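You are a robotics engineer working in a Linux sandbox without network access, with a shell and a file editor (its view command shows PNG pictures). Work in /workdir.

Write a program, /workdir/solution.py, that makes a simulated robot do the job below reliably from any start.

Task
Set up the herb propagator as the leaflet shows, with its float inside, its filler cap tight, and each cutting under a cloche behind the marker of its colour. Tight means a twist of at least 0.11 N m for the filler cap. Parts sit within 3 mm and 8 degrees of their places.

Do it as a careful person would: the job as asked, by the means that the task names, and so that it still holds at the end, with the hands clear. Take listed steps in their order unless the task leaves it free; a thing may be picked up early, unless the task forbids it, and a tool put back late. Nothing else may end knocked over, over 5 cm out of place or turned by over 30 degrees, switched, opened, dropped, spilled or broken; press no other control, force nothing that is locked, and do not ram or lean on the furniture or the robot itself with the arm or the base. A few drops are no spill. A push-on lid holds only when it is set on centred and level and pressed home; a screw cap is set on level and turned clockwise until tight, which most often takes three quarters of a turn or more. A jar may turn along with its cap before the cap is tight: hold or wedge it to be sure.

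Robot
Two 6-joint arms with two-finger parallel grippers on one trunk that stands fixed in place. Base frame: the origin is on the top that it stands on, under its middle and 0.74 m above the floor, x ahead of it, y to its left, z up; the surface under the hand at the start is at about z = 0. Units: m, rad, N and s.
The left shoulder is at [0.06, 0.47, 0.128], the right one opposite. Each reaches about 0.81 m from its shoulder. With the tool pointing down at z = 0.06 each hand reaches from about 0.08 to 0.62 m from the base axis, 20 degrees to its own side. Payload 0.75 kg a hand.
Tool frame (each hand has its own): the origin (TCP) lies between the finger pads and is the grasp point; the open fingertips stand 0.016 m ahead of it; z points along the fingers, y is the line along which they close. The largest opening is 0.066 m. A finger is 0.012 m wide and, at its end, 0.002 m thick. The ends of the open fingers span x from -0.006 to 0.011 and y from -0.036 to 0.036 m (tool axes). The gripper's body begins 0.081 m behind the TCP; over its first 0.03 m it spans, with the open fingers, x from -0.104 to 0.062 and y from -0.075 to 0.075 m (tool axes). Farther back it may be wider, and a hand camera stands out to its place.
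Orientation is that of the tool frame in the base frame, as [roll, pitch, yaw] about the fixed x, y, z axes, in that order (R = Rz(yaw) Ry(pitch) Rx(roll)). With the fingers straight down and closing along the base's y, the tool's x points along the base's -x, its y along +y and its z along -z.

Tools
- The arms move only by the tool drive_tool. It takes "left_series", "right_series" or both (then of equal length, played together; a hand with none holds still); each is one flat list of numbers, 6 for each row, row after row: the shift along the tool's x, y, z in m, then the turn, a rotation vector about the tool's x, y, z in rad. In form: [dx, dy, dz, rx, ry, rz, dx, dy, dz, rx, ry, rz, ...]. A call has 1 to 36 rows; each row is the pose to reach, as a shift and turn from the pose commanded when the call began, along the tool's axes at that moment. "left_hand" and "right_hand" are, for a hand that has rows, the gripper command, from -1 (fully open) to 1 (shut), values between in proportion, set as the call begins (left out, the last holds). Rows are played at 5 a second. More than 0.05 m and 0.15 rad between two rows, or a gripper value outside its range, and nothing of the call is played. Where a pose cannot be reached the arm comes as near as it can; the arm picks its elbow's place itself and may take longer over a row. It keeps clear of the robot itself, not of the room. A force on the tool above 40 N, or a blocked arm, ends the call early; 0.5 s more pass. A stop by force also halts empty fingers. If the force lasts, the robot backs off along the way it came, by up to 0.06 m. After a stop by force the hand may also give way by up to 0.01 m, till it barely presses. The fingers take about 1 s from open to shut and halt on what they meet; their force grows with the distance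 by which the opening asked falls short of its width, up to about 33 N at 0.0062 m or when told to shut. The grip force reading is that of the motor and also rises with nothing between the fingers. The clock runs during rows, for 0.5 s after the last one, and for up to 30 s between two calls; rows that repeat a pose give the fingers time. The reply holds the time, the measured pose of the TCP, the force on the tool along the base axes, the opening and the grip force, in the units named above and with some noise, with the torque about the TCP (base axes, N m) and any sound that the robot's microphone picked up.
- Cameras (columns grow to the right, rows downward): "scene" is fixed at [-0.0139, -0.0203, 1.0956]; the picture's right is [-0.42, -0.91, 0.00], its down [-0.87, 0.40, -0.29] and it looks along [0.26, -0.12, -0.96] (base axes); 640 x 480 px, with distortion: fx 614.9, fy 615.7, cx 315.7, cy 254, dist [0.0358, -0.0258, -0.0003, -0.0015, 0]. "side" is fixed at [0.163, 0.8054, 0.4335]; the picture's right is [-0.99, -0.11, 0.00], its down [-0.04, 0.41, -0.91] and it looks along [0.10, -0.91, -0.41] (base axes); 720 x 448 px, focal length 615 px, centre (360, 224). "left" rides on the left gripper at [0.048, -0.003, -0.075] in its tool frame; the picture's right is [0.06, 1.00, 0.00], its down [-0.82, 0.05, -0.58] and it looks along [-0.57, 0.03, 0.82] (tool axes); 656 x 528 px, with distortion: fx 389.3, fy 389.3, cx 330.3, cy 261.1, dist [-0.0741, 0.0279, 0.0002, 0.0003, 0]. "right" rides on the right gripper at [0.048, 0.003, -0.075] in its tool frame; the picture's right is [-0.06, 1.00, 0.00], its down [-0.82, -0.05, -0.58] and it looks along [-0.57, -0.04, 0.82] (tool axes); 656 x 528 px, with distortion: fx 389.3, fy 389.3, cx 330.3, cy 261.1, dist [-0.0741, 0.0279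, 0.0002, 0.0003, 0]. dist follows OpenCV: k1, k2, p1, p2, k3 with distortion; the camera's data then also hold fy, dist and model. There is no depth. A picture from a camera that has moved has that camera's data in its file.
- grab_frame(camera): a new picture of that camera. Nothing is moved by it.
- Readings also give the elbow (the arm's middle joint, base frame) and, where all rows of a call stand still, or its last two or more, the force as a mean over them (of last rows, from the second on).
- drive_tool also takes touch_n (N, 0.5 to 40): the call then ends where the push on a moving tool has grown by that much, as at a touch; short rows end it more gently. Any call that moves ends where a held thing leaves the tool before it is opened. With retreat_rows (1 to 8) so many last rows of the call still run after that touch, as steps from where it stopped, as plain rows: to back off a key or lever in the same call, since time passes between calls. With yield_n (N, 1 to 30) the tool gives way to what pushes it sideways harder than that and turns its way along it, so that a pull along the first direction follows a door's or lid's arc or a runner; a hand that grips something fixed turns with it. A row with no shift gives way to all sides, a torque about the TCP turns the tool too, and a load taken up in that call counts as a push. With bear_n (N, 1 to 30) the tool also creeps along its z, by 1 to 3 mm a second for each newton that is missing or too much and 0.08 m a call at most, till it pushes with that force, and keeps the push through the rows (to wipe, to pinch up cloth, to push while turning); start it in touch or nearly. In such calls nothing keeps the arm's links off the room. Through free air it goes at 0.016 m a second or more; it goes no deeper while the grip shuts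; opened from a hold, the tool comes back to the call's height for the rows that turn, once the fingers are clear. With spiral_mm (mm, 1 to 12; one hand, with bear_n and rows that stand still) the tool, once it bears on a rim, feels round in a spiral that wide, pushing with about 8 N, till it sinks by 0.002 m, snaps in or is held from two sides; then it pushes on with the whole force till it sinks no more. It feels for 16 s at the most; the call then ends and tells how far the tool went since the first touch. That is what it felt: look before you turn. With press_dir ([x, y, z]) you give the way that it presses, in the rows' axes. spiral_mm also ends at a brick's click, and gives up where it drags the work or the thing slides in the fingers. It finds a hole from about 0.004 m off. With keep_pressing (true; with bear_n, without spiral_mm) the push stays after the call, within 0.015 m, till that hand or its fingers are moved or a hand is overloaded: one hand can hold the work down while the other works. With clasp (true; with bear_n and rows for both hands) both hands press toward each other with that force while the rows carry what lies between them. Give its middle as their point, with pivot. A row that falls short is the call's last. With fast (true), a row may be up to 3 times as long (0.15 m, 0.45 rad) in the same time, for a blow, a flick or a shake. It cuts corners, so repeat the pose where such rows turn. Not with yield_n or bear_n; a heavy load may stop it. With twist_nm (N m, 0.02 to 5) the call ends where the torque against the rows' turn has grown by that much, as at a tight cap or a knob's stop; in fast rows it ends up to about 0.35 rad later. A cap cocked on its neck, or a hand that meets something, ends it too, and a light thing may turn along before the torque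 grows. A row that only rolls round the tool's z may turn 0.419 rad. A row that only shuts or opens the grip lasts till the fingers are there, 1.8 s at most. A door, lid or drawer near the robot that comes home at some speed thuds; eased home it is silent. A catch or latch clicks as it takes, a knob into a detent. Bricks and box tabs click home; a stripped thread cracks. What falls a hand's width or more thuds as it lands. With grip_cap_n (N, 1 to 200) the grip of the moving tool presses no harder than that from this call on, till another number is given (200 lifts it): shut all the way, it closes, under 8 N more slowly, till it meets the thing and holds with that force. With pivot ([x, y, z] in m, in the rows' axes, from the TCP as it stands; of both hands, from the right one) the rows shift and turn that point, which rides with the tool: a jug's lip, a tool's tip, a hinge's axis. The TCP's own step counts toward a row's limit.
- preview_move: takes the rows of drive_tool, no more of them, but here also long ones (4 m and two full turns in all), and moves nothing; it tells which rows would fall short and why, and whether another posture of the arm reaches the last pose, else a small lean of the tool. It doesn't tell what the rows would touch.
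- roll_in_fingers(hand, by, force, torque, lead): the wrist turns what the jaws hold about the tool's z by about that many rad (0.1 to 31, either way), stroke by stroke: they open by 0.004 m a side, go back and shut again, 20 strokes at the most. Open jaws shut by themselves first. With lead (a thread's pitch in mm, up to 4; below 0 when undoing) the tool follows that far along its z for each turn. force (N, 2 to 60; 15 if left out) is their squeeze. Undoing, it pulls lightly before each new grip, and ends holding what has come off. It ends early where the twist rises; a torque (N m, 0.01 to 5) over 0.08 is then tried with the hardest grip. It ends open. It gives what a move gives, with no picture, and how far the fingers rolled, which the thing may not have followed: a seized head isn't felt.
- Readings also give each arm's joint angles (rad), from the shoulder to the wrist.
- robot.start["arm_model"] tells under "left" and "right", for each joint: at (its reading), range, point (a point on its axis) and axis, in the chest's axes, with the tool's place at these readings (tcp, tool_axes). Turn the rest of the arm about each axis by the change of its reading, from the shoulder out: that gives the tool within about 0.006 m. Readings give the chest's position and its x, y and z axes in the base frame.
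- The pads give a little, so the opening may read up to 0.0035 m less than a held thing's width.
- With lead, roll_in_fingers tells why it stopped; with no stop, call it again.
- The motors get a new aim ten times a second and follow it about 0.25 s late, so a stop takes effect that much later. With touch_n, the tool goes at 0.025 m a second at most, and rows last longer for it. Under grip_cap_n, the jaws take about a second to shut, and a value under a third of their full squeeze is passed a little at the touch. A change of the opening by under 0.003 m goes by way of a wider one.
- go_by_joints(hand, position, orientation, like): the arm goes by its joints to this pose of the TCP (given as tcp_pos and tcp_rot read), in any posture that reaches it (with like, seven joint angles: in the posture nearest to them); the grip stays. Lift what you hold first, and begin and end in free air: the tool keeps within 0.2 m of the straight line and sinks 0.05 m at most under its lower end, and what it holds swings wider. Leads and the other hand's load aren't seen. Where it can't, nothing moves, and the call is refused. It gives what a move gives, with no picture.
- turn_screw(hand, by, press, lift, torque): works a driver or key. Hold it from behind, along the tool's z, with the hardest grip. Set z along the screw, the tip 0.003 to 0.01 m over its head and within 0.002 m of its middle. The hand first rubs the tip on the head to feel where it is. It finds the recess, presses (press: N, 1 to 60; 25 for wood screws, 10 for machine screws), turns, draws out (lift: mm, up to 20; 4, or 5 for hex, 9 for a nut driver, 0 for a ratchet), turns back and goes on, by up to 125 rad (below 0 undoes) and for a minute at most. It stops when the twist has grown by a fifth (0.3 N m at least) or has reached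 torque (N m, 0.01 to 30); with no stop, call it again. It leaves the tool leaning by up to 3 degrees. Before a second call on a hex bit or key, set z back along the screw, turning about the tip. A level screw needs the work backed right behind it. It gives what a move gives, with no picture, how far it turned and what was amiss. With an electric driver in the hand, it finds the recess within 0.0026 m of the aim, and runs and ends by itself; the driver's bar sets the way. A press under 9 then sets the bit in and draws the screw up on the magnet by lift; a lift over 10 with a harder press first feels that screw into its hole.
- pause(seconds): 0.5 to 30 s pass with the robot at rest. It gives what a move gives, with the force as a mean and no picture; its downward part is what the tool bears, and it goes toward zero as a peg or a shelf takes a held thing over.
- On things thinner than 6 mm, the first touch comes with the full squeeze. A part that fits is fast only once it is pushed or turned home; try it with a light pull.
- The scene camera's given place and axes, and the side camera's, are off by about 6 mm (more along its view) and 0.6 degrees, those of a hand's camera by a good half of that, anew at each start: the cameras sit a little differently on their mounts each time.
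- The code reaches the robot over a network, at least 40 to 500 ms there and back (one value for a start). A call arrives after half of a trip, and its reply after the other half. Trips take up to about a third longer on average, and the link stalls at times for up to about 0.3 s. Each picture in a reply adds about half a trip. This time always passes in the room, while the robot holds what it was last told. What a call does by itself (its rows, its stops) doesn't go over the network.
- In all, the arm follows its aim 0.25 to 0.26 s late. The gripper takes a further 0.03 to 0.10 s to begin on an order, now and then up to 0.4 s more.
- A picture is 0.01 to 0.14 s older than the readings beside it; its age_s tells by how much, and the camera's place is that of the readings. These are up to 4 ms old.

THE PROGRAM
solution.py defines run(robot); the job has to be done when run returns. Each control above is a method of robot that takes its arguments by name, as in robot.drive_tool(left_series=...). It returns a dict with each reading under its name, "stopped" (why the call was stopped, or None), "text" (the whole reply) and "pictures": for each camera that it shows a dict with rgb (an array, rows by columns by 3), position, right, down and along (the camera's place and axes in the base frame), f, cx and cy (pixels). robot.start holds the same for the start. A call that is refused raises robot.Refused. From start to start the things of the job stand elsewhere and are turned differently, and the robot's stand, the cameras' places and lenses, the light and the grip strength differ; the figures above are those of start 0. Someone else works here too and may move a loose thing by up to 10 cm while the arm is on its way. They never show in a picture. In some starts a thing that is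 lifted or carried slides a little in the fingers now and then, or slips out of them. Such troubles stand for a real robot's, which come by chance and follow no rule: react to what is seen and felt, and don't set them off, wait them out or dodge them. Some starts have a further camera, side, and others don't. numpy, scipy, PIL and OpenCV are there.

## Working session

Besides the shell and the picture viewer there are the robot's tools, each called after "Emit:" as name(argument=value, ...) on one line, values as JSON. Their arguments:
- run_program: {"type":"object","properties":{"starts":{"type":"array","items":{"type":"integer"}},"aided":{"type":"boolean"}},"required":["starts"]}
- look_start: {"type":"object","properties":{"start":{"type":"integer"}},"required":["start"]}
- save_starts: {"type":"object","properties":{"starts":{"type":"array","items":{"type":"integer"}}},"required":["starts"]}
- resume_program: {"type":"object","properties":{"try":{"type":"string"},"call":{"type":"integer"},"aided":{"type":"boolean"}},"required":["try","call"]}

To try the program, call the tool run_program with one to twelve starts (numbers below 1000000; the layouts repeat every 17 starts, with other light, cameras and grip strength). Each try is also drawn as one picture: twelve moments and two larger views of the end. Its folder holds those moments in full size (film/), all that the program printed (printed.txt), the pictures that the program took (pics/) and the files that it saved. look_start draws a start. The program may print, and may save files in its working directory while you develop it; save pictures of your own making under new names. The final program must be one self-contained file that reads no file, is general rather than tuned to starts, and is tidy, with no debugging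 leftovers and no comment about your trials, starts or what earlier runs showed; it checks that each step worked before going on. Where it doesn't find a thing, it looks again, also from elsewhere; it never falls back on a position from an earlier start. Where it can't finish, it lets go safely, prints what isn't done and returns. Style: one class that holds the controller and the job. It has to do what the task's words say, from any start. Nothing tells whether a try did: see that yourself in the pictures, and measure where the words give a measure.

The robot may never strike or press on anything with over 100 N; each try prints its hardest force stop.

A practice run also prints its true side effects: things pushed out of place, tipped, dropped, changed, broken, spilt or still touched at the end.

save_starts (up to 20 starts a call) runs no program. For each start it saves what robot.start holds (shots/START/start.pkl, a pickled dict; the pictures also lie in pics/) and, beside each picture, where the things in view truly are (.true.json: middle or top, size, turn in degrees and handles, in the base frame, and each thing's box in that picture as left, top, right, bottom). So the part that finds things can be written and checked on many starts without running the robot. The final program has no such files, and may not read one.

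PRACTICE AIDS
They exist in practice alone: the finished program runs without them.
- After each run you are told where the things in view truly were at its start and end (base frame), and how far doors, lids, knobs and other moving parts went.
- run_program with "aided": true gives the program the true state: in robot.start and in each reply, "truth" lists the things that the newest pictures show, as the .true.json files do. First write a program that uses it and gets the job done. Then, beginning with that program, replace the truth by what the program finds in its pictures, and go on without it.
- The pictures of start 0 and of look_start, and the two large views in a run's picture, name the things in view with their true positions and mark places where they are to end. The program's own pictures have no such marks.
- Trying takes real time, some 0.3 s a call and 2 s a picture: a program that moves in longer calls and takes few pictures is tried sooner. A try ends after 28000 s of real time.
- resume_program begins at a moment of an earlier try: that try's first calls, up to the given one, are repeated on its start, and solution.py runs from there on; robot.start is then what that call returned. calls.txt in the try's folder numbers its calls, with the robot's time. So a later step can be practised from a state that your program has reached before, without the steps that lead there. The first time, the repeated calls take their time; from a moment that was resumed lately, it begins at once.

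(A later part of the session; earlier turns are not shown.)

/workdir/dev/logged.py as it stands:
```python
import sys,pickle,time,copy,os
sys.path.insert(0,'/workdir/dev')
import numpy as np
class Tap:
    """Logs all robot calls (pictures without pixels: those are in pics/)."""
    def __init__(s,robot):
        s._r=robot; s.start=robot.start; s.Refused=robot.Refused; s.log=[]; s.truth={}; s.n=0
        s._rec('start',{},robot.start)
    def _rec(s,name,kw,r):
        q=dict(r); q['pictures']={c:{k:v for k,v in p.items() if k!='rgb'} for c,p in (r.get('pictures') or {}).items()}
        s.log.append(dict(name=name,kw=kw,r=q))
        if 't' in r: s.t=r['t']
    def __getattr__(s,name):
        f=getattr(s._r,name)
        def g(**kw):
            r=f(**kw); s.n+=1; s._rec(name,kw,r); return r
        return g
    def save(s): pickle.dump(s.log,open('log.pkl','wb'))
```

```bash
cd /workdir && cat src/f_motion.py src/g_plan.py src/d_reach.py
```

```text
    # ------------------------------------------------------------ moving

    def call(self, control, **arguments):
        reply = getattr(self.robot, control)(**arguments)
        for arm in self.arms:
            self.read_arm(arm, reply)
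        return reply

    @staticmethod
    def joints_for(arm, tool):
        return inverse(arm.side, invert(arm.holder.pose) @ tool) - arm.offsets

    def command_anew(self, arm, joints):
        """Sends the arm to an absolute pose, from which later rows can be counted."""
        tool = forward(arm.side, joints)
        self.call("go_by_joints", hand=arm.name, position=tool[:3, 3].tolist(),
                  orientation=Rotation.from_matrix(tool[:3, :3]).as_euler("xyz").tolist(),
                  like=np.insert(joints, 2, 0).tolist())
        arm.command = joints

    def relax(self):
        """Commands both arms to where they are, which ends any strain and makes their commands known."""
        for arm in self.arms:
            with contextlib.suppress(self.robot.Refused):
                self.command_anew(arm, arm.joints - joint_loads(arm.joints)[0])

    def play(self, arm, commands, opening=None, **options):
        """Plays a path through joint commands; if it is cut short, tells why."""
        rows = []
        for first, last in zip([arm.command, *commands], commands):
            tools = [forward(arm.side, joints) for joints in np.linspace(first, last, 9)]
            pace = max(max(norm(step[:3]) / 0.04, norm(step[3:]) / 0.13) for step in map(between, tools, tools[1:]))
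            rows += list(np.linspace(first, last, int(8 * pace) + 2)[1:])
        if opening is not None:
            options[f"{arm.name}_hand"] = float(np.clip(1 - 2 * opening / FULL_OPENING, -1, 1))
        for start in range(0, len(rows), 36):
            origin, batch = forward(arm.side, arm.command), rows[start:start + 36]
            series = np.ravel([between(origin, forward(arm.side, row)) for row in batch]).tolist()
            reply = self.call("drive_tool", **{f"{arm.name}_series": series}, **options)
            arm.command = batch[-1]
            if reply["stopped"] or "out of reach" in reply["text"]:
                arm.command = arm.joints
                self.relax()
                return reply["stopped"] or "out of reach"
        return None

    def drive(self, arm, commands, opening=None, **options):
        if reason := self.play(arm, commands, opening, **options):
            raise RuntimeError(f"the {arm.name} arm's move was cut short ({reason.split(';')[0]})")
        if self.has_dropped(arm):
            raise RuntimeError(f"the {arm.load.name} slipped out of the fingers")

    @staticmethod
    def has_dropped(arm):
        return arm.load is not None and arm.opening < 0.6 * arm.grasp

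    def ensure_reach(self, arm, *tools):
        origin = forward(arm.side, arm.command)
        rows = [between(origin, forward(arm.side, self.joints_for(arm, tool))) for tool in tools]
        if "fall short" in self.robot.preview_move(**{f"{arm.name}_series": np.ravel(rows).tolist()})["text"]:
            raise RuntimeError(f"the {arm.name} arm would fall short")

    def set_fingers(self, arm, opening, **options):
        self.drive(arm, [arm.command], opening, **options)

    def step(self, arm, tool):
        """A short straight move that leads each joint by its sag and its friction."""
        wanted = self.joints_for(arm, tool)
        if joint_room(wanted) < -0.03:
            raise RuntimeError(f"the {arm.name} arm is at the end of its reach")
        sag, friction = joint_loads(wanted)
        change, strain = wanted - arm.joints, arm.command + joint_loads(arm.joints)[0] - arm.joints
        lead = np.sign(change) * np.clip(np.sign(change) * strain, 0.8 * friction, 1.5 * friction + 0.003)
        command = np.where(np.abs(change) > 0.0005, wanted + lead - sag, arm.command)
        start = self.where(arm)
        way = between(start, tool)
        between_ends = np.linspace(0, 1, int(norm(way[:3]) / 0.015) + 2)[1:]
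        self.drive(arm, [self.joints_for(arm, start @ from_twist(way * part_)) + command - wanted
                         for part_ in between_ends])

    def settle(self, arm, tool, tolerance=0.6 * MM):
        """Corrects the hand's pose. Its height, in which the joints stick most, matters least."""
        point = arm.load.pose[:3, 3] if arm.load else FINGERTIP * MM * Z
        for _ in range(5):
            miss = (carry(self.where(arm), point) - carry(tool, point)) * (1, 1, 0.25)
            skew = norm(between(self.where(arm), tool)[3:])
            if np.hypot(norm(miss), 0.05 * skew) < tolerance or arm.force[2] > FIRM_TOUCH:
                return
            self.step(arm, tool)

    def obstacles(self, arm, without=()):
        return np.vstack([carry(pose, shape.skin) for shape, pose in self.bodies(None, [arm, arm.load, *without])])

    @staticmethod
    def clearance(arm, joints, opening, obstacles, load=None):
        """How near the hand, the forearm and a load come to the table or the obstacles."""
        _, wrist, tool = arm.holder.pose @ arm_frames(arm.side, joints + arm.offsets)
        near = obstacles[(np.abs(obstacles - wrist[:3, 3]) < (0.4 if load else 0.3)).all(1)]
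        points = carry(invert(tool), near)
        close = points[(np.abs(points - (-0.02, 0, -0.1)) < (0.12, 0.11, 0.16)).all(1)]
        folded = np.c_[close[:, 0], np.abs(close[:, 1]) - opening / 2, close[:, 2]]
        gaps = [distance_to(FINGER, folded), distance_to(HAND_BODY, close) - 3 * MM,
                distance_to(LINK.solids, carry(invert(wrist), near)) - 8 * MM,
                carry(tool, HAND_CORNERS)[:, 2].min() - 11 * MM, body_room(forward(arm.side, joints)) / 2 + 0.01]
        if load:
            gaps.append(distance_to([load.box], carry(invert(load.pose), points)))
        return min(gaps)

    def travel(self, arm, end, opening=None):
        """Swings the arm to a posture, over all that is in the way."""
        start, obstacles = arm.joints, self.obstacles(arm)
        widest = max(arm.opening, opening or 0)
        ends = [(forward(arm.side, joints)[:3, 3], self.clearance(arm, joints, widest, obstacles, arm.load))
                for joints in (start, end)]

        def margin(joints):
            at = forward(arm.side, joints)[:3, 3]
            needed = min(0.025, *[gap - 2 * MM + 0.25 * norm(at - point) for point, gap in ends])
            return self.clearance(arm, joints, widest, obstacles, arm.load) - needed

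        routes = []
        for rise in (0, 0.1, 0.2, 0.35, 0.55):
            lift = rise * np.array([0, -1, 0, 0, 0, 0])
            route = [start, start + lift, end + lift, end] if rise else [start, end]
            worst = min(margin(joints) for first, last in zip(route, route[1:])
                        for joints in np.linspace(first, last, int(np.abs(last - first) @ JOINT_LEVERS / 0.025) + 2))
            routes.append((worst, route))
            if worst >= 0:
                break
        worst, route = max(routes, key=first_of)
        if worst < -0.015:
            raise RuntimeError(f"the {arm.name} arm finds no clear way")
        sag, friction = joint_loads(end)
        heading = np.where(end != route[-2], end - route[-2], end - start)
        command = end - sag + np.clip(3 * heading, -0.8 * friction, 0.8 * friction)
        self.drive(arm, [joints - joint_loads(joints)[0] for joints in route[1:-1]] + [command] * 2, opening)

    def park(self, *arms):
        for arm in arms:
            if np.abs(arm.joints - arm.home)[:3].max() > 0.1:
                self.travel(arm, arm.home)

    def other(self, arm):
        return self.arms[arm is self.arms[0]]

    def vantage(self, arm, point, distance, thing, slant):
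        """A pose of the tool whose camera sees a point from a side that hasn't been tried lately, or None."""
        choices = []
        for yaw, lean in itertools.product(np.arange(0, 360, 20) * DEG, np.arange(-60, 46, 15) * DEG):
            tool = turn("z", yaw) @ turn("y", np.pi + lean)
            sight = tool[:3, :3] @ SIGHT_LINE
            eye = point - distance * sight
            tool[:3, 3] = eye - tool[:3, :3] @ arm.camera.pose[:3, 3]
            joints = self.joints_for(arm, tool)
            if joint_room(joints) > 0.1:
                stale = sum(np.exp(-(norm(tool[:3, 3] - old[:3, 3]) / distance) ** 2 * 4
                                   - norm(between(tool, old)[3:]) ** 2) for old in self.vantages[-4:])
                effort = 0.25 * np.abs(joints - arm.joints).max() + 0.3 * abs(lean)
                choices.append((2 * stale + effort + 1.5 * abs(angle_between(sight, -Z) - slant), tool, joints))
        obstacles, best = self.obstacles(arm), (np.inf, None)
        for cost, tool, joints in sorted(choices, key=first_of):
            if cost < best[0] and self.clearance(arm, joints, FULL_OPENING, obstacles, arm.load) > 0.025:
                cost += 3 * self.obscurity(thing, tool @ arm.camera.pose, arm) if thing else 0
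                best = min(best, (cost, tool), key=first_of)
        return best[1]

    def inspect(self, point, distance, chosen, thing=None, slant=20 * DEG):
        """Looks at a point with the chosen arm's camera or, where that can't get there, with the other one."""
        for arm, stretch in itertools.product((chosen, self.other(chosen)), (1, 1.4)):
            self.park(self.other(arm))
            tool = self.vantage(arm, point, stretch * distance, thing, slant)
            if tool is not None:
                self.vantages.append(tool)
                self.travel(arm, self.joints_for(arm, tool), None if arm.load else FULL_OPENING)
                return self.look(arm.camera, thing)
        return Record(shows=lambda _: False)

    def obscurity(self, thing, camera, arm):
        """How much of a thing is hidden from a camera at a pose, or is seen edge-on."""
        seen = invert(camera) @ self.where(thing)
        points = carry(seen, thing.shape.skin[::len(thing.shape.skin) // 60])
        depth = cast([(shape, invert(camera) @ pose) for shape, pose in self.bodies(None, [thing, arm])],
                     spots_of(points))[0]
        return np.mean(depth < points[:, 2] - 2 * MM) + edge_on(thing, invert(seen)[:3, 3]) / 2

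    # ------------------------------------------------------------ planning

    def seats(self, thing):
        """What a part is to sit on, and its poses there, each with a cost."""
        if thing.kind == "float":
            return self.trough, [(shift(*np.r_[WELL, 5.5] * MM), 0)]
        if thing.kind == "deck":
            return self.trough, [(shift(z=DECK_TOP), 0)]
        if thing.kind == "cap":
            return self.deck, [(shift(*np.multiply(NECK, MM), height), 0) for height in (CAP_LOOSE, CAP_TIGHT)]
        if thing.kind == "marker":
            seat = shift(STATIONS[thing.colour] * MM, MARKER_ROW * MM)
            return self.deck, [(seat, 0), (seat @ turn("z", np.pi), 8)]
        taken = [other.pose[0, 3] for other in self.all_of(thing.kind) if other.installed and other is not thing]
        free = [x * MM for colour, x in STATIONS.items()
                if thing.colour in (None, colour) and all(abs(x * MM - other) > 0.03 for other in taken)]
        depth = {"pot": 36.3, "cutting": 14, "cloche": 0}[thing.kind]
        return self.deck, [(shift(x, POT_ROW * MM, -depth * MM), 0) for x in free]

    def stances(self, thing, pose, rise):
        """The cheapest stance for each arm and kind of hold in which a thing at a pose is held and lifted."""
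        built = [other for other in self.things if other.installed and other is not thing]
        loose = self.obstacles(self.arms[0], [thing, *built, *self.arms])
        firm = np.vstack([carry(pose, thing.shape.skin)] + [carry(self.where(one), one.shape.skin) for one in built])
        local, obstacles = carry(invert(pose), firm), []
        for grip_ in thing.grips:
            away = norm(local - np.array(grip_.at) * MM, axis=1)
            touchable = (away < grip_.width / 2 + 0.012) | ((away < 0.06) & (local[:, 2] < grip_.floor * MM))
            obstacles.append(np.vstack([loose, firm[~touchable]]))
        floor, options = carry(pose, thing.shape.skin)[:, 2].min(), []
        for hold, arm in itertools.product(holds_of(thing, pose), self.arms):
            tool = pose @ hold.pose
            postures = [self.joints_for(arm, tool)]
            least, slope = 0.02 if hold.grace else 0.06, abs(tool[2, 1])
            lowest = carry(tool, FINGER[0].hull)[:, 2].min() - slope * (hold.grip.width + FINGER_PLAY) / 2
            if joint_room(postures[0]) < least or lowest < floor - 3 * MM * hold.grace:
                continue
            postures += [self.joints_for(arm, tool @ shift(z=-LOOK_BACK)), self.joints_for(arm, shift(z=rise) @ tool)]
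            room = min(map(joint_room, postures))
            if room >= least:
                failures = sum(kinship(tool, old) for old in self.failed_stances)
                cost = (hold.cost / 2 + 0.8 * angle_between(tool[:3, 2], -Z) ** 2 + ramp(room, 0.35, 0.06)
                        + slope ** 2 + 0.03 * abs(postures[0][5]) + 1.5 * failures)
                options.append(Record(cost=cost, arm=arm, hold=hold, pose=pose, postures=postures))
        best = {}
        for option in sorted(options, key=cost_of):
            key = option.arm.name, *option.hold.key
            if key in best and best[key].cost <= option.cost:
                continue
            gap = min(self.clearance(option.arm, joints, option.hold.grip.width + FINGER_PLAY, obstacles[key[1]])
                      for joints in option.postures[:2])
            option.cost += 2.5 * ramp(gap, 0.02, MM) ** 2
            if gap > (-3 * MM if option.hold.grace else MM):
                best[key] = min(option, best.get(key, option), key=cost_of)
        return best

    @staticmethod
    def carries(thing, picks, places, support, extra, final=True):
        """The ways to take a thing in one of some stances and to put it down in one of the others."""
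        for key in picks.keys() & places.keys():
            pick, place = picks[key], places[key]
            if place.hold.grip.final or not final:
                yield Record(cost=pick.cost + place.cost + extra, thing=thing, arm=pick.arm, hold=pick.hold,
                             goal=place.pose @ turn("z", place.hold.bearing - pick.hold.bearing),
                             support=support, final=final)

    def picks(self, thing):
        if thing.hold:
            key = thing.holder.name, thing.hold.key[0], "held", 0
            return {key: Record(cost=0.0, arm=thing.holder, hold=Record(bearing=0.0))}
        return self.stances(thing, self.where(thing), self.lift_of(thing))

    def stopovers(self, thing):
        """Supports and poses where a part can wait for a new grip, the handiest first.

        These are open places on the bare table and, for a marker, first the others' empty sockets.
        """
        if thing.kind == "marker":
            yield self.deck, [self.where(self.deck) @ seat for other in self.all_of("marker")
                              if not other.installed and other is not thing for seat, _ in self.seats(other)[1]]
        others = self.obstacles(self.arms[0], [thing, *self.arms])
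        spots = np.array(list(itertools.product(np.arange(0.08, 0.58, 0.02), np.arange(-0.56, 0.57, 0.02))))
        room = cKDTree(others[others[:, 2] < 0.15, :2]).query(spots)[0]
        usable = (room > thing.shape.radius + 0.02) & (cKDTree(self.boards[:, :2]).query(spots)[0] > 0.055)
        reach, away = norm(np.abs(spots) - shoulder(1)[:2], axis=1), norm(spots - self.middle(thing)[:2], axis=1)
        merit = 6 * np.minimum(room, 0.13) - 2 * np.abs(reach - 0.35) - 0.5 * away
        while usable.any():
            spot = spots[np.argmax(np.where(usable, merit, -np.inf))]
            usable &= norm(spots - spot, axis=1) > 0.12
            yield None, [shift(*spot, -rest.height) @ turn("z", yaw * DEG) @ rest.pose
                         for rest in thing.rests if rest.steady for yaw in rest.yaws[::2]]

    def foremost(self, things):
        """Those of some like parts that should go next.

        One that has been handled may be in the way of the others. The marker with the farthest
        socket may have to change hands in a nearer one.
        """
        things = [thing for thing in things if thing.carried] or things
        if things[0].kind != "marker":
            return things
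        base = carry(invert(self.where(self.deck)), shoulder(self.nearest_arm(self.tray[:3, 3]).side))
        return [max(things, key=lambda marker: abs(STATIONS[marker.colour] * MM - base[0]))]

    def plan(self, things):
        """The best next carry for one of the things: into its seat or, failing that, to where it can be regripped."""
        plans, known, ends = [], {}, []
        for thing in things:
            support, seats = self.seats(thing)
            if thing.name not in known:
                known[thing.name] = [(self.stances(thing, self.where(support) @ seat, thing.halts[0] + HOVER), cost)
                                     for seat, cost in seats[:1 if thing.round else 2]]
            picks = self.picks(thing)
            ends.append((thing, picks))
            for places, cost in known[thing.name]:
                plans += self.carries(thing, picks, places, support, cost + (thing.misses if thing.hold else 0))
        for thing, picks in ends:
            least = min(map(cost_of, picks.values()), default=np.inf)
            for count, (stand, poses) in enumerate(self.stopovers(thing)):
                if min(map(cost_of, plans), default=np.inf) <= least + 4 + count / 2:
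                    break
                for pose in poses:
                    midway = self.stances(thing, pose, 0.03)
                    onward = [carry_.cost for places, cost in known[thing.name]
                              for carry_ in self.carries(thing, midway, places, support, cost)]
                    if onward:
                        plans += self.carries(thing, picks, midway, stand, min(onward) + 1.5, final=False)
        if not plans:
            for thing in things:
                thing.confirmed, thing.judged = bool(thing.hold), False
            raise RuntimeError(f"no hand can bring the {things[0].name} to its place")
        return min(plans, key=cost_of)

    @staticmethod
    def lift_of(thing):
        return max(0.03, thing.halts[0] + 5 * MM if thing.holder else 0)

# ---------------------------------------------------------------- reach and clearance

ORDER = ("float", "deck", "cap", "pot", "cutting", "cloche", "marker")
FINGER_PLAY = 0.010
LOOK_BACK = 0.060
HOVER = 0.020
WELL_VOTES = 40
FIRM_TOUCH = 9
ATTEMPTS = 30
SPARE = 0.1
SQUEEZE = {"deck": 40}
SEARCH_SPOTS = [(0.3, -0.3), (0.15, -0.15), (0.48, -0.25), (0.45, -0.48), (0.24, -0.5), (0.36, -0.05),
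                (0.18, 0.1), (0.25, 0.32), (0.42, 0.25), (0.4, 0.48)]
SIGHT_LINE = np.array([-np.sin(17 * DEG), 0, np.cos(17 * DEG)])


@functools.cache
def fingers(tenths_of_mm):
    return shape_of([solid for sign in (1, -1) for solid in finger_solids(tenths_of_mm * MM / 20, sign)])


def distance_to(solids, points):
    """The least distance from convex solids to the points, as far as it is under 5 cm."""
    least = 0.05
    for solid in solids:
        near = points[((points > solid.hull.min(0) - least) & (points < solid.hull.max(0) + least)).all(1)]
        least = (near @ solid.planes[:, :3].T + solid.planes[:, 3]).max(1).min(initial=least)
    return least


def kinship(tool, other):
    """How alike two grasps are, from 0 to 1."""
    return (ramp(norm(tool[:3, 3] - other[:3, 3]), 0.03, 0.01) * ramp(abs(tool[:3, 1] @ other[:3, 1]), 0.7, 1)
            * ramp(tool[:3, 2] @ other[:3, 2], 0.7, 1))


def hold_pose(grip_, lean):
    """The pose of a tool that pinches along the x axis, seen from the part's foot under the grip."""
    height = np.clip(grip_.floor + grip_.bite * np.cos(lean) + 8 * abs(np.sin(lean)), grip_.at[2], grip_.top)
    return (shift(z=height * MM) @ turn("z", -np.pi / 2) @ turn("y", np.pi + lean)
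            @ shift(-grip_.across * MM, 0, (grip_.bite - FINGERTIP) * MM))


def edge_on(thing, eye):
    """How nearly a point in a marker's frame sees it edge-on, from where it is hard to measure."""
    return ramp(abs(unit(eye - thing.shape.middle)[1]), 0.4, 0.1) if thing.kind == "marker" else 0


def holds_of(thing, pose):
    """The ways to pinch a thing at a pose from above; the hold that it is in already is judged with some grace."""
    spins = np.arange(0, 360, 15) * DEG + np.arctan2(pose[2, 1], pose[2, 0])
    ways = []
    for number, grip_ in enumerate(thing.grips):
        bearings = spins if thing.round else np.array([grip_.closing, grip_.closing + 180]) * DEG
        ways += [(number, lean, shift(*np.multiply(grip_.at[:2], MM)), hold_pose(grip_, lean * DEG), bearings)
                 for lean in range(-grip_.steepest, grip_.steepest + 1, 10)]
    if thing.hold:
        tool = invert(thing.pose)
        bearings = spins - np.arctan2(tool[1, 1], tool[0, 1]) if thing.round else [0]
        ways.append((thing.hold.key[0], "held", np.eye(4), tool, bearings))
    for number, lean, foot, tool, bearings in ways:
        grace = lean == "held"
        for index, bearing in enumerate(bearings):
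            turned = foot @ turn("z", bearing) @ tool
            _, slope, rise, _ = pose[2] @ turned
            if abs(slope) < (0.75 if thing.round else 0.3) and rise < (-0.4 if grace else -0.49):
                yield Record(key=(number, lean, 0 if thing.round else index), grip=thing.grips[number],
                             cost=thing.grips[number].cost + edge_on(thing, carry(turned, HAND_CAMERA)),
                             bearing=bearing, pose=turned, grace=grace)
```

```bash
cd /workdir && cat src/b_models.py; cat dev/trial.py dev/res.sh dev/sol_trial.py
```

```text
# ---------------------------------------------------------------- the kit, the hand and the room

STATIONS = {"red": -75, "blue": 0, "yellow": 75}
POT_ROW, MARKER_ROW, NECK, WELL = 19, -40, (-37.5, -34), (37.5, -30)
DECK_TOP = 0.068
CAP_LOOSE, CAP_TIGHT, CAP_LEAD = 14.5 * MM, 9.5 * MM, 2.5 * MM / (2 * np.pi)
CAP_TWIST = 0.16


def grip(at, width, bite, top, floor, closing=None, cost=0.0, steepest=130, final=True, across=1):
    """A place to pinch a part.

    The point `at` lies `bite` behind the fingertips and `across` along the tool's x. A leaning hand
    holds higher, up to `top`, to keep its tips above `floor`. `closing` is the bearing of the line
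    along which the fingers close, or None where the part is round. A grip that isn't `final` serves
    only to shift the part.
    """
    return Record(at=at, width=width * MM, bite=bite, top=top, floor=floor, closing=closing, cost=cost,
                  steepest=steepest, final=final, across=across)


def resting(tilt, height=4, wobble=0.03, rarity=0.0, axis="y", yaws=range(0, 360, 15), steady=False):
    """A way that a part may lie: tipped by so many degrees, its lowest point at a height over the table."""
    return Record(pose=turn(axis, tilt * DEG), height=height * MM, wobble=wobble, rarity=rarity, yaws=yaws,
                  steady=steady)


def part(kind, solids, paints, rests, grips=(), colour=None, round_=True, halts=(), drop=3, flaw=0.25, crisp=0.45):
    """A part, with its origin under its middle.

    `paints` weighs the colours by which it is found, the first being the main one. `halts` are the
    heights over its seat at which it is centred, just before it enters something, and from `drop`
    over its seat it slides home by itself. `flaw` is how far its edges may seem off, and `crisp`
    the share of them that a good fit finds at the least.
    """
    shape = shape_of(solids)
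    for rest in rests:
        centred = rest.pose @ shift(*-shape.middle)
        rest.pose = shift(z=rest.height - carry(centred, shape.skin)[:, 2].min()) @ centred
        if round_ and abs(centred[2, 2]) > 0.999:
            rest.yaws = [0]
    box = block(*np.c_[shape.skin.min(0), shape.skin.max(0)] / MM, "", 50)
    return Record(kind=kind, name=f"{colour} {kind}" if colour else kind, colour=colour, shape=shape, box=box,
                  paints=paints, rests=rests, grips=grips, round=round_, bulky=shape.radius > 0.1,
                  halts=np.multiply(halts, MM), drop=drop * MM, flaw=flaw * MM, crisp=crisp)


def walls(inset, zs, paint, pitch):
    """A band along the outline that the trough and the deck share."""
    x0, x1, y0, y1 = 113 + inset, 118 - inset, 54 + inset, 59 - inset
    spans = [((-x0, x0), (y0, y1)), ((-x0, x0), (-y1, -y0)), ((x0, x1), (-y0, y0)), ((-x1, -x0), (-y0, y0))]
    return [block(xs, ys, zs, paint, pitch) for xs, ys in spans]


def make_trough():
    """The glazed walls mirror the table, so only the rim's own contour and the well count as edges."""
    solids = [*walls(0.3, (59, 61), "rim", 5), *walls(0.35, (2, 59), "soft", 8),
              block((-115, 115), (-56, 56), (3, 5), "green", 99),
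              lathe([(18.2, 27.3), (16.5, 27.3)], "soft", 9, WELL),
              lathe([(16.5, 27.3), (15.2, 27.3)], "rim", 2, WELL)]
    return part("trough", solids, {"green": 1}, [resting(0, 2, 0.001)], round_=False, flaw=0.5, crisp=0.55)


def make_deck():
    """Its flanks are bright or dark as the light falls, so their edges don't count."""
    bores = [(x, POT_ROW, 21) for x in STATIONS.values()] + [(*WELL, 5.9)]
    solids = [block((-118, 118), (-59, 59), (-0.01, 0), "white", 6, bores), *walls(0, (-6, -0.02), "flank", 20),
              lathe([(11, 0), (11, 20), (7.9, 20)], "white", 3, NECK),
              lathe([(7.9, 20), (0, 20)], "plain", 9, NECK)]
    solids += [block((x - 9.6, x + 9.6), (MARKER_ROW - 5.6, MARKER_ROW + 5.6), (0, 15.8), colour)
               for colour, x in STATIONS.items()]
    grips = [grip((0, MARKER_ROW, 10), 11.2, 7, 13, 2, 90),
             grip((0, MARKER_ROW, 10), 19.2, 7, 13, 2, 0, cost=0.6),
             grip((*NECK, 12), 22, 9, 16, 2, 42, cost=0.9)]
    return part("deck", solids, {"white": 0.6, "red": 0.2, "yellow": 0.2}, [resting(0, 18, 0.08)], grips,
                round_=False, halts=[29], flaw=0.15, crisp=0.7)


def make_float():
    solids = [lathe([(3.95, 18), (3.95, 79), (0, 79)], "orange", 2),
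              lathe([(0, 18), (13.9, 18)], "bright"), lathe([(0, 0), (13.9, 0), (13.9, 17.9)], "wood")]
    grips = [grip((0, 0, 72), 8, 8, 75, 60), grip((0, 0, 64), 8, 2.5, 66, 58, cost=1)]
    rests = [resting(0, 6, steady=True), resting(97, 4, 0.1, 0.15, steady=True),
             *[resting(tilt, 8, 0.15, 0.2) for tilt in (30, 50, 70)]]
    return part("float", solids, {"orange": 1}, rests, grips, halts=[28], drop=10)


def make_cap():
    solids = [lathe([(0, 0.5), (15.05, 0.5), (15.05, 13.2), (0, 13.2)], "black", 2.5)]
    return part("cap", solids, {"black": 1}, [resting(0, 6, steady=True), resting(90, rarity=0.15)],
                [grip((0, 0, 9), 30, 6, 12, 2.5)], halts=[13])


def make_pot():
    solids = [lathe([(0, 0.3), (16, 0.3), (20.5, 36.3), (24.5, 36.3), (24.5, 47.6), (0, 47.6)], "black")]
    grips = [grip((0, 0, 43.5), 49, 6, 45.5, 37), grip((0, 0, 42), 49, 9, 45.5, 35, cost=0.1)]
    rests = [resting(0, steady=True), resting(77, 4, 0.04, steady=True), resting(180, rarity=0.1)]
    return part("pot", solids, {"black": 1}, rests, grips, halts=[41], drop=14)


def make_cutting(colour):
    """Its second shape, `potted`, is what shows of it over its pot's rim."""
    collar, top = (lathe([(0, z), (19.4, z), (19.4, 35.6), (0, 35.6)], colour) for z in (14.4, 24.8))
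    stem = lathe([(0, 0), (1.8, 0), (1.8, 14.4)], "leaf")
    leaves = lathe([(4, 35.6), (5, 46), (14, 55), (13, 66), (0, 74)], "leaf")
    grips = [grip((0, 0, 31.5), 39, 5, 33.5, 25.5), grip((0, 0, 20), 39, 4, 20, 10, final=False)]
    rests = [resting(0, 10, 0.05), resting(100, 2, 0.12, steady=True),
             *[resting(tilt, 4, 0.1, 0.15) for tilt in (38, 140)]]
    cutting = part("cutting", [collar, stem, leaves], {colour: 0.75, "leaf": 0.25}, rests, grips, colour,
                   halts=[30, 14], drop=6)
    cutting.potted = shape_of([top, leaves])
    return cutting


def make_cloche():
    solids = [lathe([(28.8, 0), (28.8, 58.5), (26.6, 66), (16, 72.5), (0, 72.5)], "glass", 4),
              lathe([(7.85, 72.5), (7.85, 85.3), (0, 85.3)], "white")]
    grips = [grip((0, 0, 81), 16, 6, 84, 74.5, steepest=60)]
    rests = [resting(0, 6, 0.02, steady=True), resting(90, 4, 0.06, 0.1)]
    return part("cloche", solids, {"glass": 0.85, "white": 0.15}, rests, grips, halts=[67, 2.5])


def make_marker(colour):
    """Lying flat, it is pinched by its edges with one corner of the fingertips."""
    solids = [block((-18.85, 18.85), (-1.6, 1.6), (28.3, 51.3), colour, 2),
              block((-6.1, 6.1), (-1.6, 1.6), (1, 28.3), colour, 3),
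              block((-6.1, 6.1), (-1.6, 1.6), (0, 1), colour, 0.6)]
    grips = [grip((0, 0, 44), 4, 9, 46, 28, 90), grip((0, 0, 43), 38, 8, 46, 28, 0, cost=0.3),
             *[grip((0, 0, 42), 38, 1.7, 42, 28, 0, cost=1.5, across=across) for across in (-0.7, 7)]]
    rests = [resting(0, 8), resting(-90, 4, 0.08, 0.1, "x", steady=True)]
    return part("marker", solids, {colour: 1}, rests, grips, colour, round_=False, halts=[21], drop=8)


def make_leaflet():
    sheet = [(x + back, y, z) for back in (0, 3) for y in (-210, 210) for x, z in ((0, 2), (148, 258))]
    return part("leaflet", [wedge(sheet, "paper", 12)], {"paper": 1.2}, [resting(0, 2, 0.01, yaws=(-15, 0, 15))],
                round_=False, flaw=4, crisp=0.6)


def make_kit():
    kit = [make_leaflet(), make_trough(), make_deck(), make_float()]
    kit += [make(colour) for make in (make_cutting, make_marker) for colour in STATIONS]
    return kit + [make() for make in (make_pot, make_cloche) for _ in STATIONS] + [make_cap()]


def finger_solids(half_opening, sign, paint="black"):
    tip = [(-16, 3.9, -25), (-1.7, 0, 15.3), (-20, 20, -25), (-1.7, 2.7, 15.3),
           (19, 3.9, -25), (8, 0, 15.3), (16.3, 20, -25), (8, 2.7, 15.3)]
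    root = [(-28, 4, -75), (-24, 3.9, -25), (-28, 28, -75), (-24, 24, -25),
            (30, 4, -75), (26, 3.9, -25), (30, 28, -75), (26, 26, -25)]
    return [wedge([(x, sign * (y + half_opening / MM), z) for x, y, z in corners], colour, pitch)
            for corners, colour, pitch in ((tip, paint, 2), (root, "blind", 12))]


FINGER = finger_solids(0, 1)
HAND_BODY = [block((-36, 32), (-78, 78), (-98, -73), "blind", 15),
             block((30, 64), (-14, 14), (-93, -71), "blind", 15),
             block((-108, -30), (-27, 27), (-138, -98), "blind", 15),
             block((-38, 34), (-40, 40), (-230, -98), "blind", 15)]
HAND = shape_of(HAND_BODY)
HAND_CORNERS = np.vstack([solid.hull for solid in HAND_BODY])
LINK = shape_of([block((-35, 35), (-40, 40), (-300, 20), "blind", 20)])
ROBOT_FEET = [shape_of([lathe([(110, 0), (110, 22), (65, 22), (65, 165), (0, 165)], "blind", 12, (60, y)),
                        block((-125, 0), (y - 55, y + 55), (0, 70), "blind", 20)]) for y in (470, -470)]
MAST = shape_of([lathe([(52, 0), (52, 30), (35, 80), (0, 80)], "blind", 10),
                 wedge([(x + back, y, z) for x in (-25, 25) for y in (-25, 25)
                        for back, z in ((0, 60), (-150, 500))], "blind", 15)])
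SILL = shape_of([block((660, 700), (-800, 800), (60, 130), "paper", 25),
                 block((720, 730), (-800, 800), (0, 500), "paper", 100)])
FIXTURES = ROBOT_FEET + [MAST, SILL]
BOARDS = [
    Record(ground=block((-135, 135), (-50, 230), (0, 8), "", 25),
           packed=[("marker", x, 0) for x in (-75, 0, 75)] + [("cutting", x, 90) for x in (-80, 0, 80)],
           holders=shape_of([lathe([(15, 8), (15, 24), (0, 24)], "", 4, (x, 90)) for x in (-80, 0, 80)]
                            + [block((x - 10, x + 10), (-6, 6), (8, 24), "blind", 4) for x in (-75, 0, 75)])),
    Record(ground=block((-135, 135), (-215, 65), (0, 8), "", 25),
           packed=[("deck", 0, 0), ("float", -85, -175), ("cap", -85, -115),
                   ("cloche", 80, -185), ("cloche", -11, -146), ("cloche", 76, -97)],
           holders=shape_of([lathe([(18.5, 8), (18.5, 16), (15.5, 16)], "", 4, (-85, -175))]
                            + [block((x - 5, x + 5), (-49, 49), (8, 24), "", 4) for x in (-40, 40)]))]


"""Dev harness: traces the program into trace.txt, snapshots its state for resume_program."""
import sys,pickle,time,os,traceback,copy
sys.path.insert(0,'/workdir/dev')
from tools import *
from logged import Tap
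def f3(v,k=1000,n=1): return '['+' '.join(f'{x*k:.{n}f}' for x in np.ravel(v))+']'
class Traced(Gardener):
    until=1e18; dumps={}; out=None; truth=None; stop_after=None; fits=None
    def say(s,*a):
        r=s.robot
        print(f'{r.n:4d} {getattr(r,"t",0):6.1f}',*a,file=Traced.out,flush=True)
    def snapshot(s,tag):
        if isinstance(s.robot,Tap):
            d={k:v for k,v in s.__dict__.items() if k not in('robot','fits')}
            os.makedirs('state',exist_ok=True); pickle.dump(d,open(f'state/{s.robot.n}.pkl','wb'))
        s.say('== SNAP',tag,f'cpu {time.process_time():.0f}')
    def call(s,control,**kw):
        r=super().call(control,**kw); s.last=r
        snd=[l for l in r['text'].split('\n') if 'sound' in l.lower() or 'heard' in l.lower()]
        if r['stopped'] or snd or control not in('drive_tool','go_by_joints'): s.say('  !',control,r['stopped'],snd,r.get('fingers rolled',''))
        return r
    def measure(s,view,thing,*a,**k):
        f=super().measure(view,thing,*a,**k)
        if f: view.__dict__.setdefault('fits',[]).append((thing,f))
        return f
    def look(s,camera,subject=None):
        before=None if subject is None else s.where(subject)
        ix=lambda n:None if n is None else [n is m for m in s.nodes].index(True)
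        K=('pose','offsets','joints','opening','found','confirmed','installed','carried','well_votes','slopes','gauged')
        Traced.dumps[s.robot.n+1]=dict(cam=ix(camera),subject=ix(subject),cov=s.covariance.copy(),fix=[p for _,p in s.fixtures],nodes=[dict({k:copy.copy(getattr(n,k)) for k in K if hasattr(n,k)},holder=ix(n.holder),load=ix(getattr(n,'load',None))) for n in s.nodes])
        v=super().look(camera,subject); s.views=getattr(s,'views',0)+1
        if Traced.fits is not None: Traced.fits.append((s.robot.n,v,subject)); v.picture=overlay(s,v,1)
        tr=s.robot.log[-1]['r'].get('truth'); E=errors(s,tr['things'] if isinstance(tr,dict) else tr) if tr else {}
        txt=''
        for t,f in getattr(v,'fits',[]):
            if t is subject or t is s.deck or t is s.trough or (f.plain and not f.good):
                txt+=f' {t.name}:{f.share:.2f}/s{f.surprise:.0f}/e{f.edges.exposed:.2f}{"" if f.good else "X"}'
        if subject is not None:
            i=[t is subject for t in s.things].index(True); d=s.where(subject)@invert(before)
            txt+=' chg'+f3(carry(d,s.middle(subject))-s.middle(subject))+f' tilt{np.degrees(angle_between(s.where(subject)[:3,2],Z)):.1f}'
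            if i in E: txt+=' ERR'+f3(E[i][0])+f'{E[i][1]:.0f}'
        s.say(f'  look#{s.views}',camera.name,txt); return v
    def step(s,arm,tool,*a,**k):
        try: return super().step(arm,tool,*a,**k)
        finally:
            W=s.where(arm); s.say('    step',arm.name[0],'z%.1f'%(W[2,3]*1e3),'miss',f3(W[:3,3]-tool[:3,3]),'%.1f'%np.degrees(norm(between(W,tool)[3:])),'F',f3(s.last[arm.name+'_force'],1),'w%.1f'%(arm.opening*1e3),'g%.0f'%s.last[arm.name+'_grasp_force'])
    def advance(s,arm,goal,*a,**k):
        r=super().advance(arm,goal,*a,**k); s.say('   advance left %.1f'%(r*1e3)); return r
    def travel(s,arm,*a,**k):
        r=super().travel(arm,*a,**k); s.say('   travel',arm.name[0],f3(s.where(arm)[:3,3],1000,0),'w%.1f'%(arm.opening*1e3)); return r
    def set_fingers(s,arm,opening,**k):
        r=super().set_fingers(arm,opening,**k); s.say('   fingers %.1f -> %.1f'%(opening*1e3,arm.opening*1e3),'g%.0f'%s.last[arm.name+'_grasp_force']); return r
    def plan(s,things):
        p=super().plan(things); s.say(' PLAN',p.thing.name,p.arm.name,getattr(p.hold,'key','HELD'),'%.1f'%p.cost,'seat' if p.support else 'TABLE',f3(s.middle(p.thing),1000,0)); return p
    def survey(s,needed):
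        r=super().survey(needed); M=[t.name for t in s.things if not t.found],[t.name for t in s.things[1:] if t.found and not t.confirmed]
        if any(M): s.say(' SURVEY missing, doubt',*M)
    def verify(s,thing,*a):
        try: return super().verify(thing,*a)
        finally:
            sup=s.seats(thing)[0]; P=s.relative(sup,thing)[0]
            s.say(' VERIFY',thing.name,thing.installed,f3(P[:3,3]),'rot',f3(between(np.eye(4),P)[3:],57.3))
    def clear_hands(s):
        s.snapshot(s.undone()[0][0]); prog.print=lambda *a:(s.say(' TROUBLE',*a),isinstance(s.robot,Tap) and 'Setback' not in a[0] and print(a[0][:50])); return super().clear_hands()
    def undone(s):
        U=super().undone()
        if time.time()>Traced.until: return []
        return [] if Traced.stop_after and U and Traced.stop_after in U[0][0] else U
def go_on(g):
    real=g.command_anew; n=[0]
    def skip(*a):
        n[0]+=1
        if n[0]==2: del g.command_anew
    g.command_anew=skip; g.work()
def grade(T):
    """Worst offsets from the truth list."""
    by=lambda n:[x for x in T if NAMES.get(x['name'])==n]; out=[]
    if not by('deck') or not by('trough'): return 'no deck in view'
    def rel(x,ref):
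        d=(np.array(x['centre'])-ref['centre'])*1e3; return turn('z',-ref['yaw']*DEG)[:3,:3]@d
    D,TR=by('deck')[0],by('trough')[0]
    want=[('deck',TR,(0,0,41)),('float',TR,(37.5,-30,15)),('cap',D,(-37.5,-34,13))]
    for c,x in STATIONS.items(): want+=[('pot',D,(x,19,-16)),(c+' cutting',D,(x,19,19)),('cloche',D,(x,19,39)),(c+' marker',D,(x,-40,22))]
    for n,ref,p in want:
        e,tilt=min([(norm(rel(x,ref)-p),x['tilt']) for x in by(n)],default=(999,0))
        if e>2 or tilt>5: out.append(f'{n} {e:.1f}/{tilt}')
    return ', '.join(out) or 'all within 2 mm'
def trial(robot,state=None,todo=None,stop_after=None):
    robot=Tap(robot); Traced.out=open('trace.txt','w'); Traced.stop_after=stop_after
    os.system('cp /workdir/dev/prog.py prog_used.py')
    try:
        if state:
            Traced.until=time.time()+600
            g=Traced.__new__(Traced); g.__dict__.update(pickle.load(open(state,'rb'))); g.robot=robot; open('resumed','w').write(state); [t.__dict__.update(f.__dict__) for t,f in zip(g.things,make_kit())]; (todo or go_on)(g)
        else:
            Traced.until=time.time()+3000; g=Traced(robot); g.work()
        if 'truth' in robot.start: print('GRADE',grade(robot.grab_frame(camera='scene')['truth']))
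        print('time %.0f calls %d cpu %.0f'%(robot.t,robot.n,time.process_time()))
    finally: robot.save(); pickle.dump(Traced.dumps,open('looks.pkl','wb'))
class Rerun:
    """Gives the logged replies again, whatever is asked."""
    class Refused(Exception): pass
    def __init__(s,run,until=None):
        s.L=load_log(run); s.start=with_rgb(s.L[0]['r']) if os.path.exists(f'/workdir/runs/{run}/pics/000_scene.png') else None; s.n=0; s.log=s.L[:1]; s.until=until
    def __getattr__(s,name):
        if name=='t': raise AttributeError
        def g(**kw):
            if s.n==s.until or s.n+1>=len(s.L): raise KeyboardInterrupt
            s.n+=1; e=s.L[s.n]; s.log.append(e)
            if e['name']!=name: print('diverged at',s.n); raise KeyboardInterrupt
            if 't' in e['r']: s.t=e['r']['t']
            return with_rgb(e['r'])
        return g
def rerun(run,snap,until,todo=go_on):
    """Replays a try offline from a snapshot; gives the controller at call `until`."""
    if snap is None: snap=max(int(f[:-4]) for f in os.listdir(f'/workdir/runs/{run}/state') if int(f[:-4])<until)
    r=Rerun(run,until); r.n=snap; Traced.out=open('/workdir/tmp/trace.txt','w'); Traced.fits=[]
    g=Traced.__new__(Traced); g.__dict__.update(pickle.load(open(f'/workdir/runs/{run}/state/{snap}.pkl','rb'))); g.robot=r
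    try: todo(g)
    except KeyboardInterrupt: pass
    return g

def looks(run,pick=lambda n,name:True):
    """Gives (call, controller, camera, subject, truth) before each recorded look, with the present code."""
    r=Replay(run); g=Traced(r); D=pickle.load(open(f'/workdir/runs/{run}/looks.pkl','rb')); Traced.out=open('/workdir/tmp/trace.txt','w')
    for n,d in D.items():
        subject=None if d['subject'] is None else g.nodes[d['subject']]
        if n>=len(r.L) or not pick(n,subject.name if subject else ''): continue
        for node,v in zip(g.nodes,d['nodes']):
            node.__dict__.update({k:copy.copy(x) for k,x in v.items() if k!='load'}); node.holder=None if v['holder'] is None else g.nodes[v['holder']]
            if hasattr(node,'offsets'): node.load=None if v['load'] is None else g.nodes[v['load']]
        for t in g.things: t.hold=any(t is a.load for a in g.arms) or None
        if 'gauged' not in d['nodes'][1]:
            for a in g.arms: a.gauged=g.trough.installed
        g.covariance=d['cov'].copy(); g.fixtures=list(zip(FIXTURES+[b.holders for b in BOARDS],d['fix']))
        r.cur=r.L[n]; r.log=[r.L[n]]; r.n=n; T=r.L[n]['r'].get('truth')
        yield n,g,g.nodes[d['cam']],subject,(T['things'] if isinstance(T,dict) else T)
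#!/bin/bash
# res.sh run call : makes solution.py resume from that snapshot
/workdir/build.sh
printf 'import sys; sys.path.insert(0,"/workdir/dev")\nfrom trial import *\ndef run(robot):\n    trial(robot,state="/workdir/runs/%s/state/%s.pkl")\n' $1 $2 > /workdir/solution.py
import sys; sys.path.insert(0,'/workdir/dev')
from trial import *
def run(robot):
    trial(robot)
```

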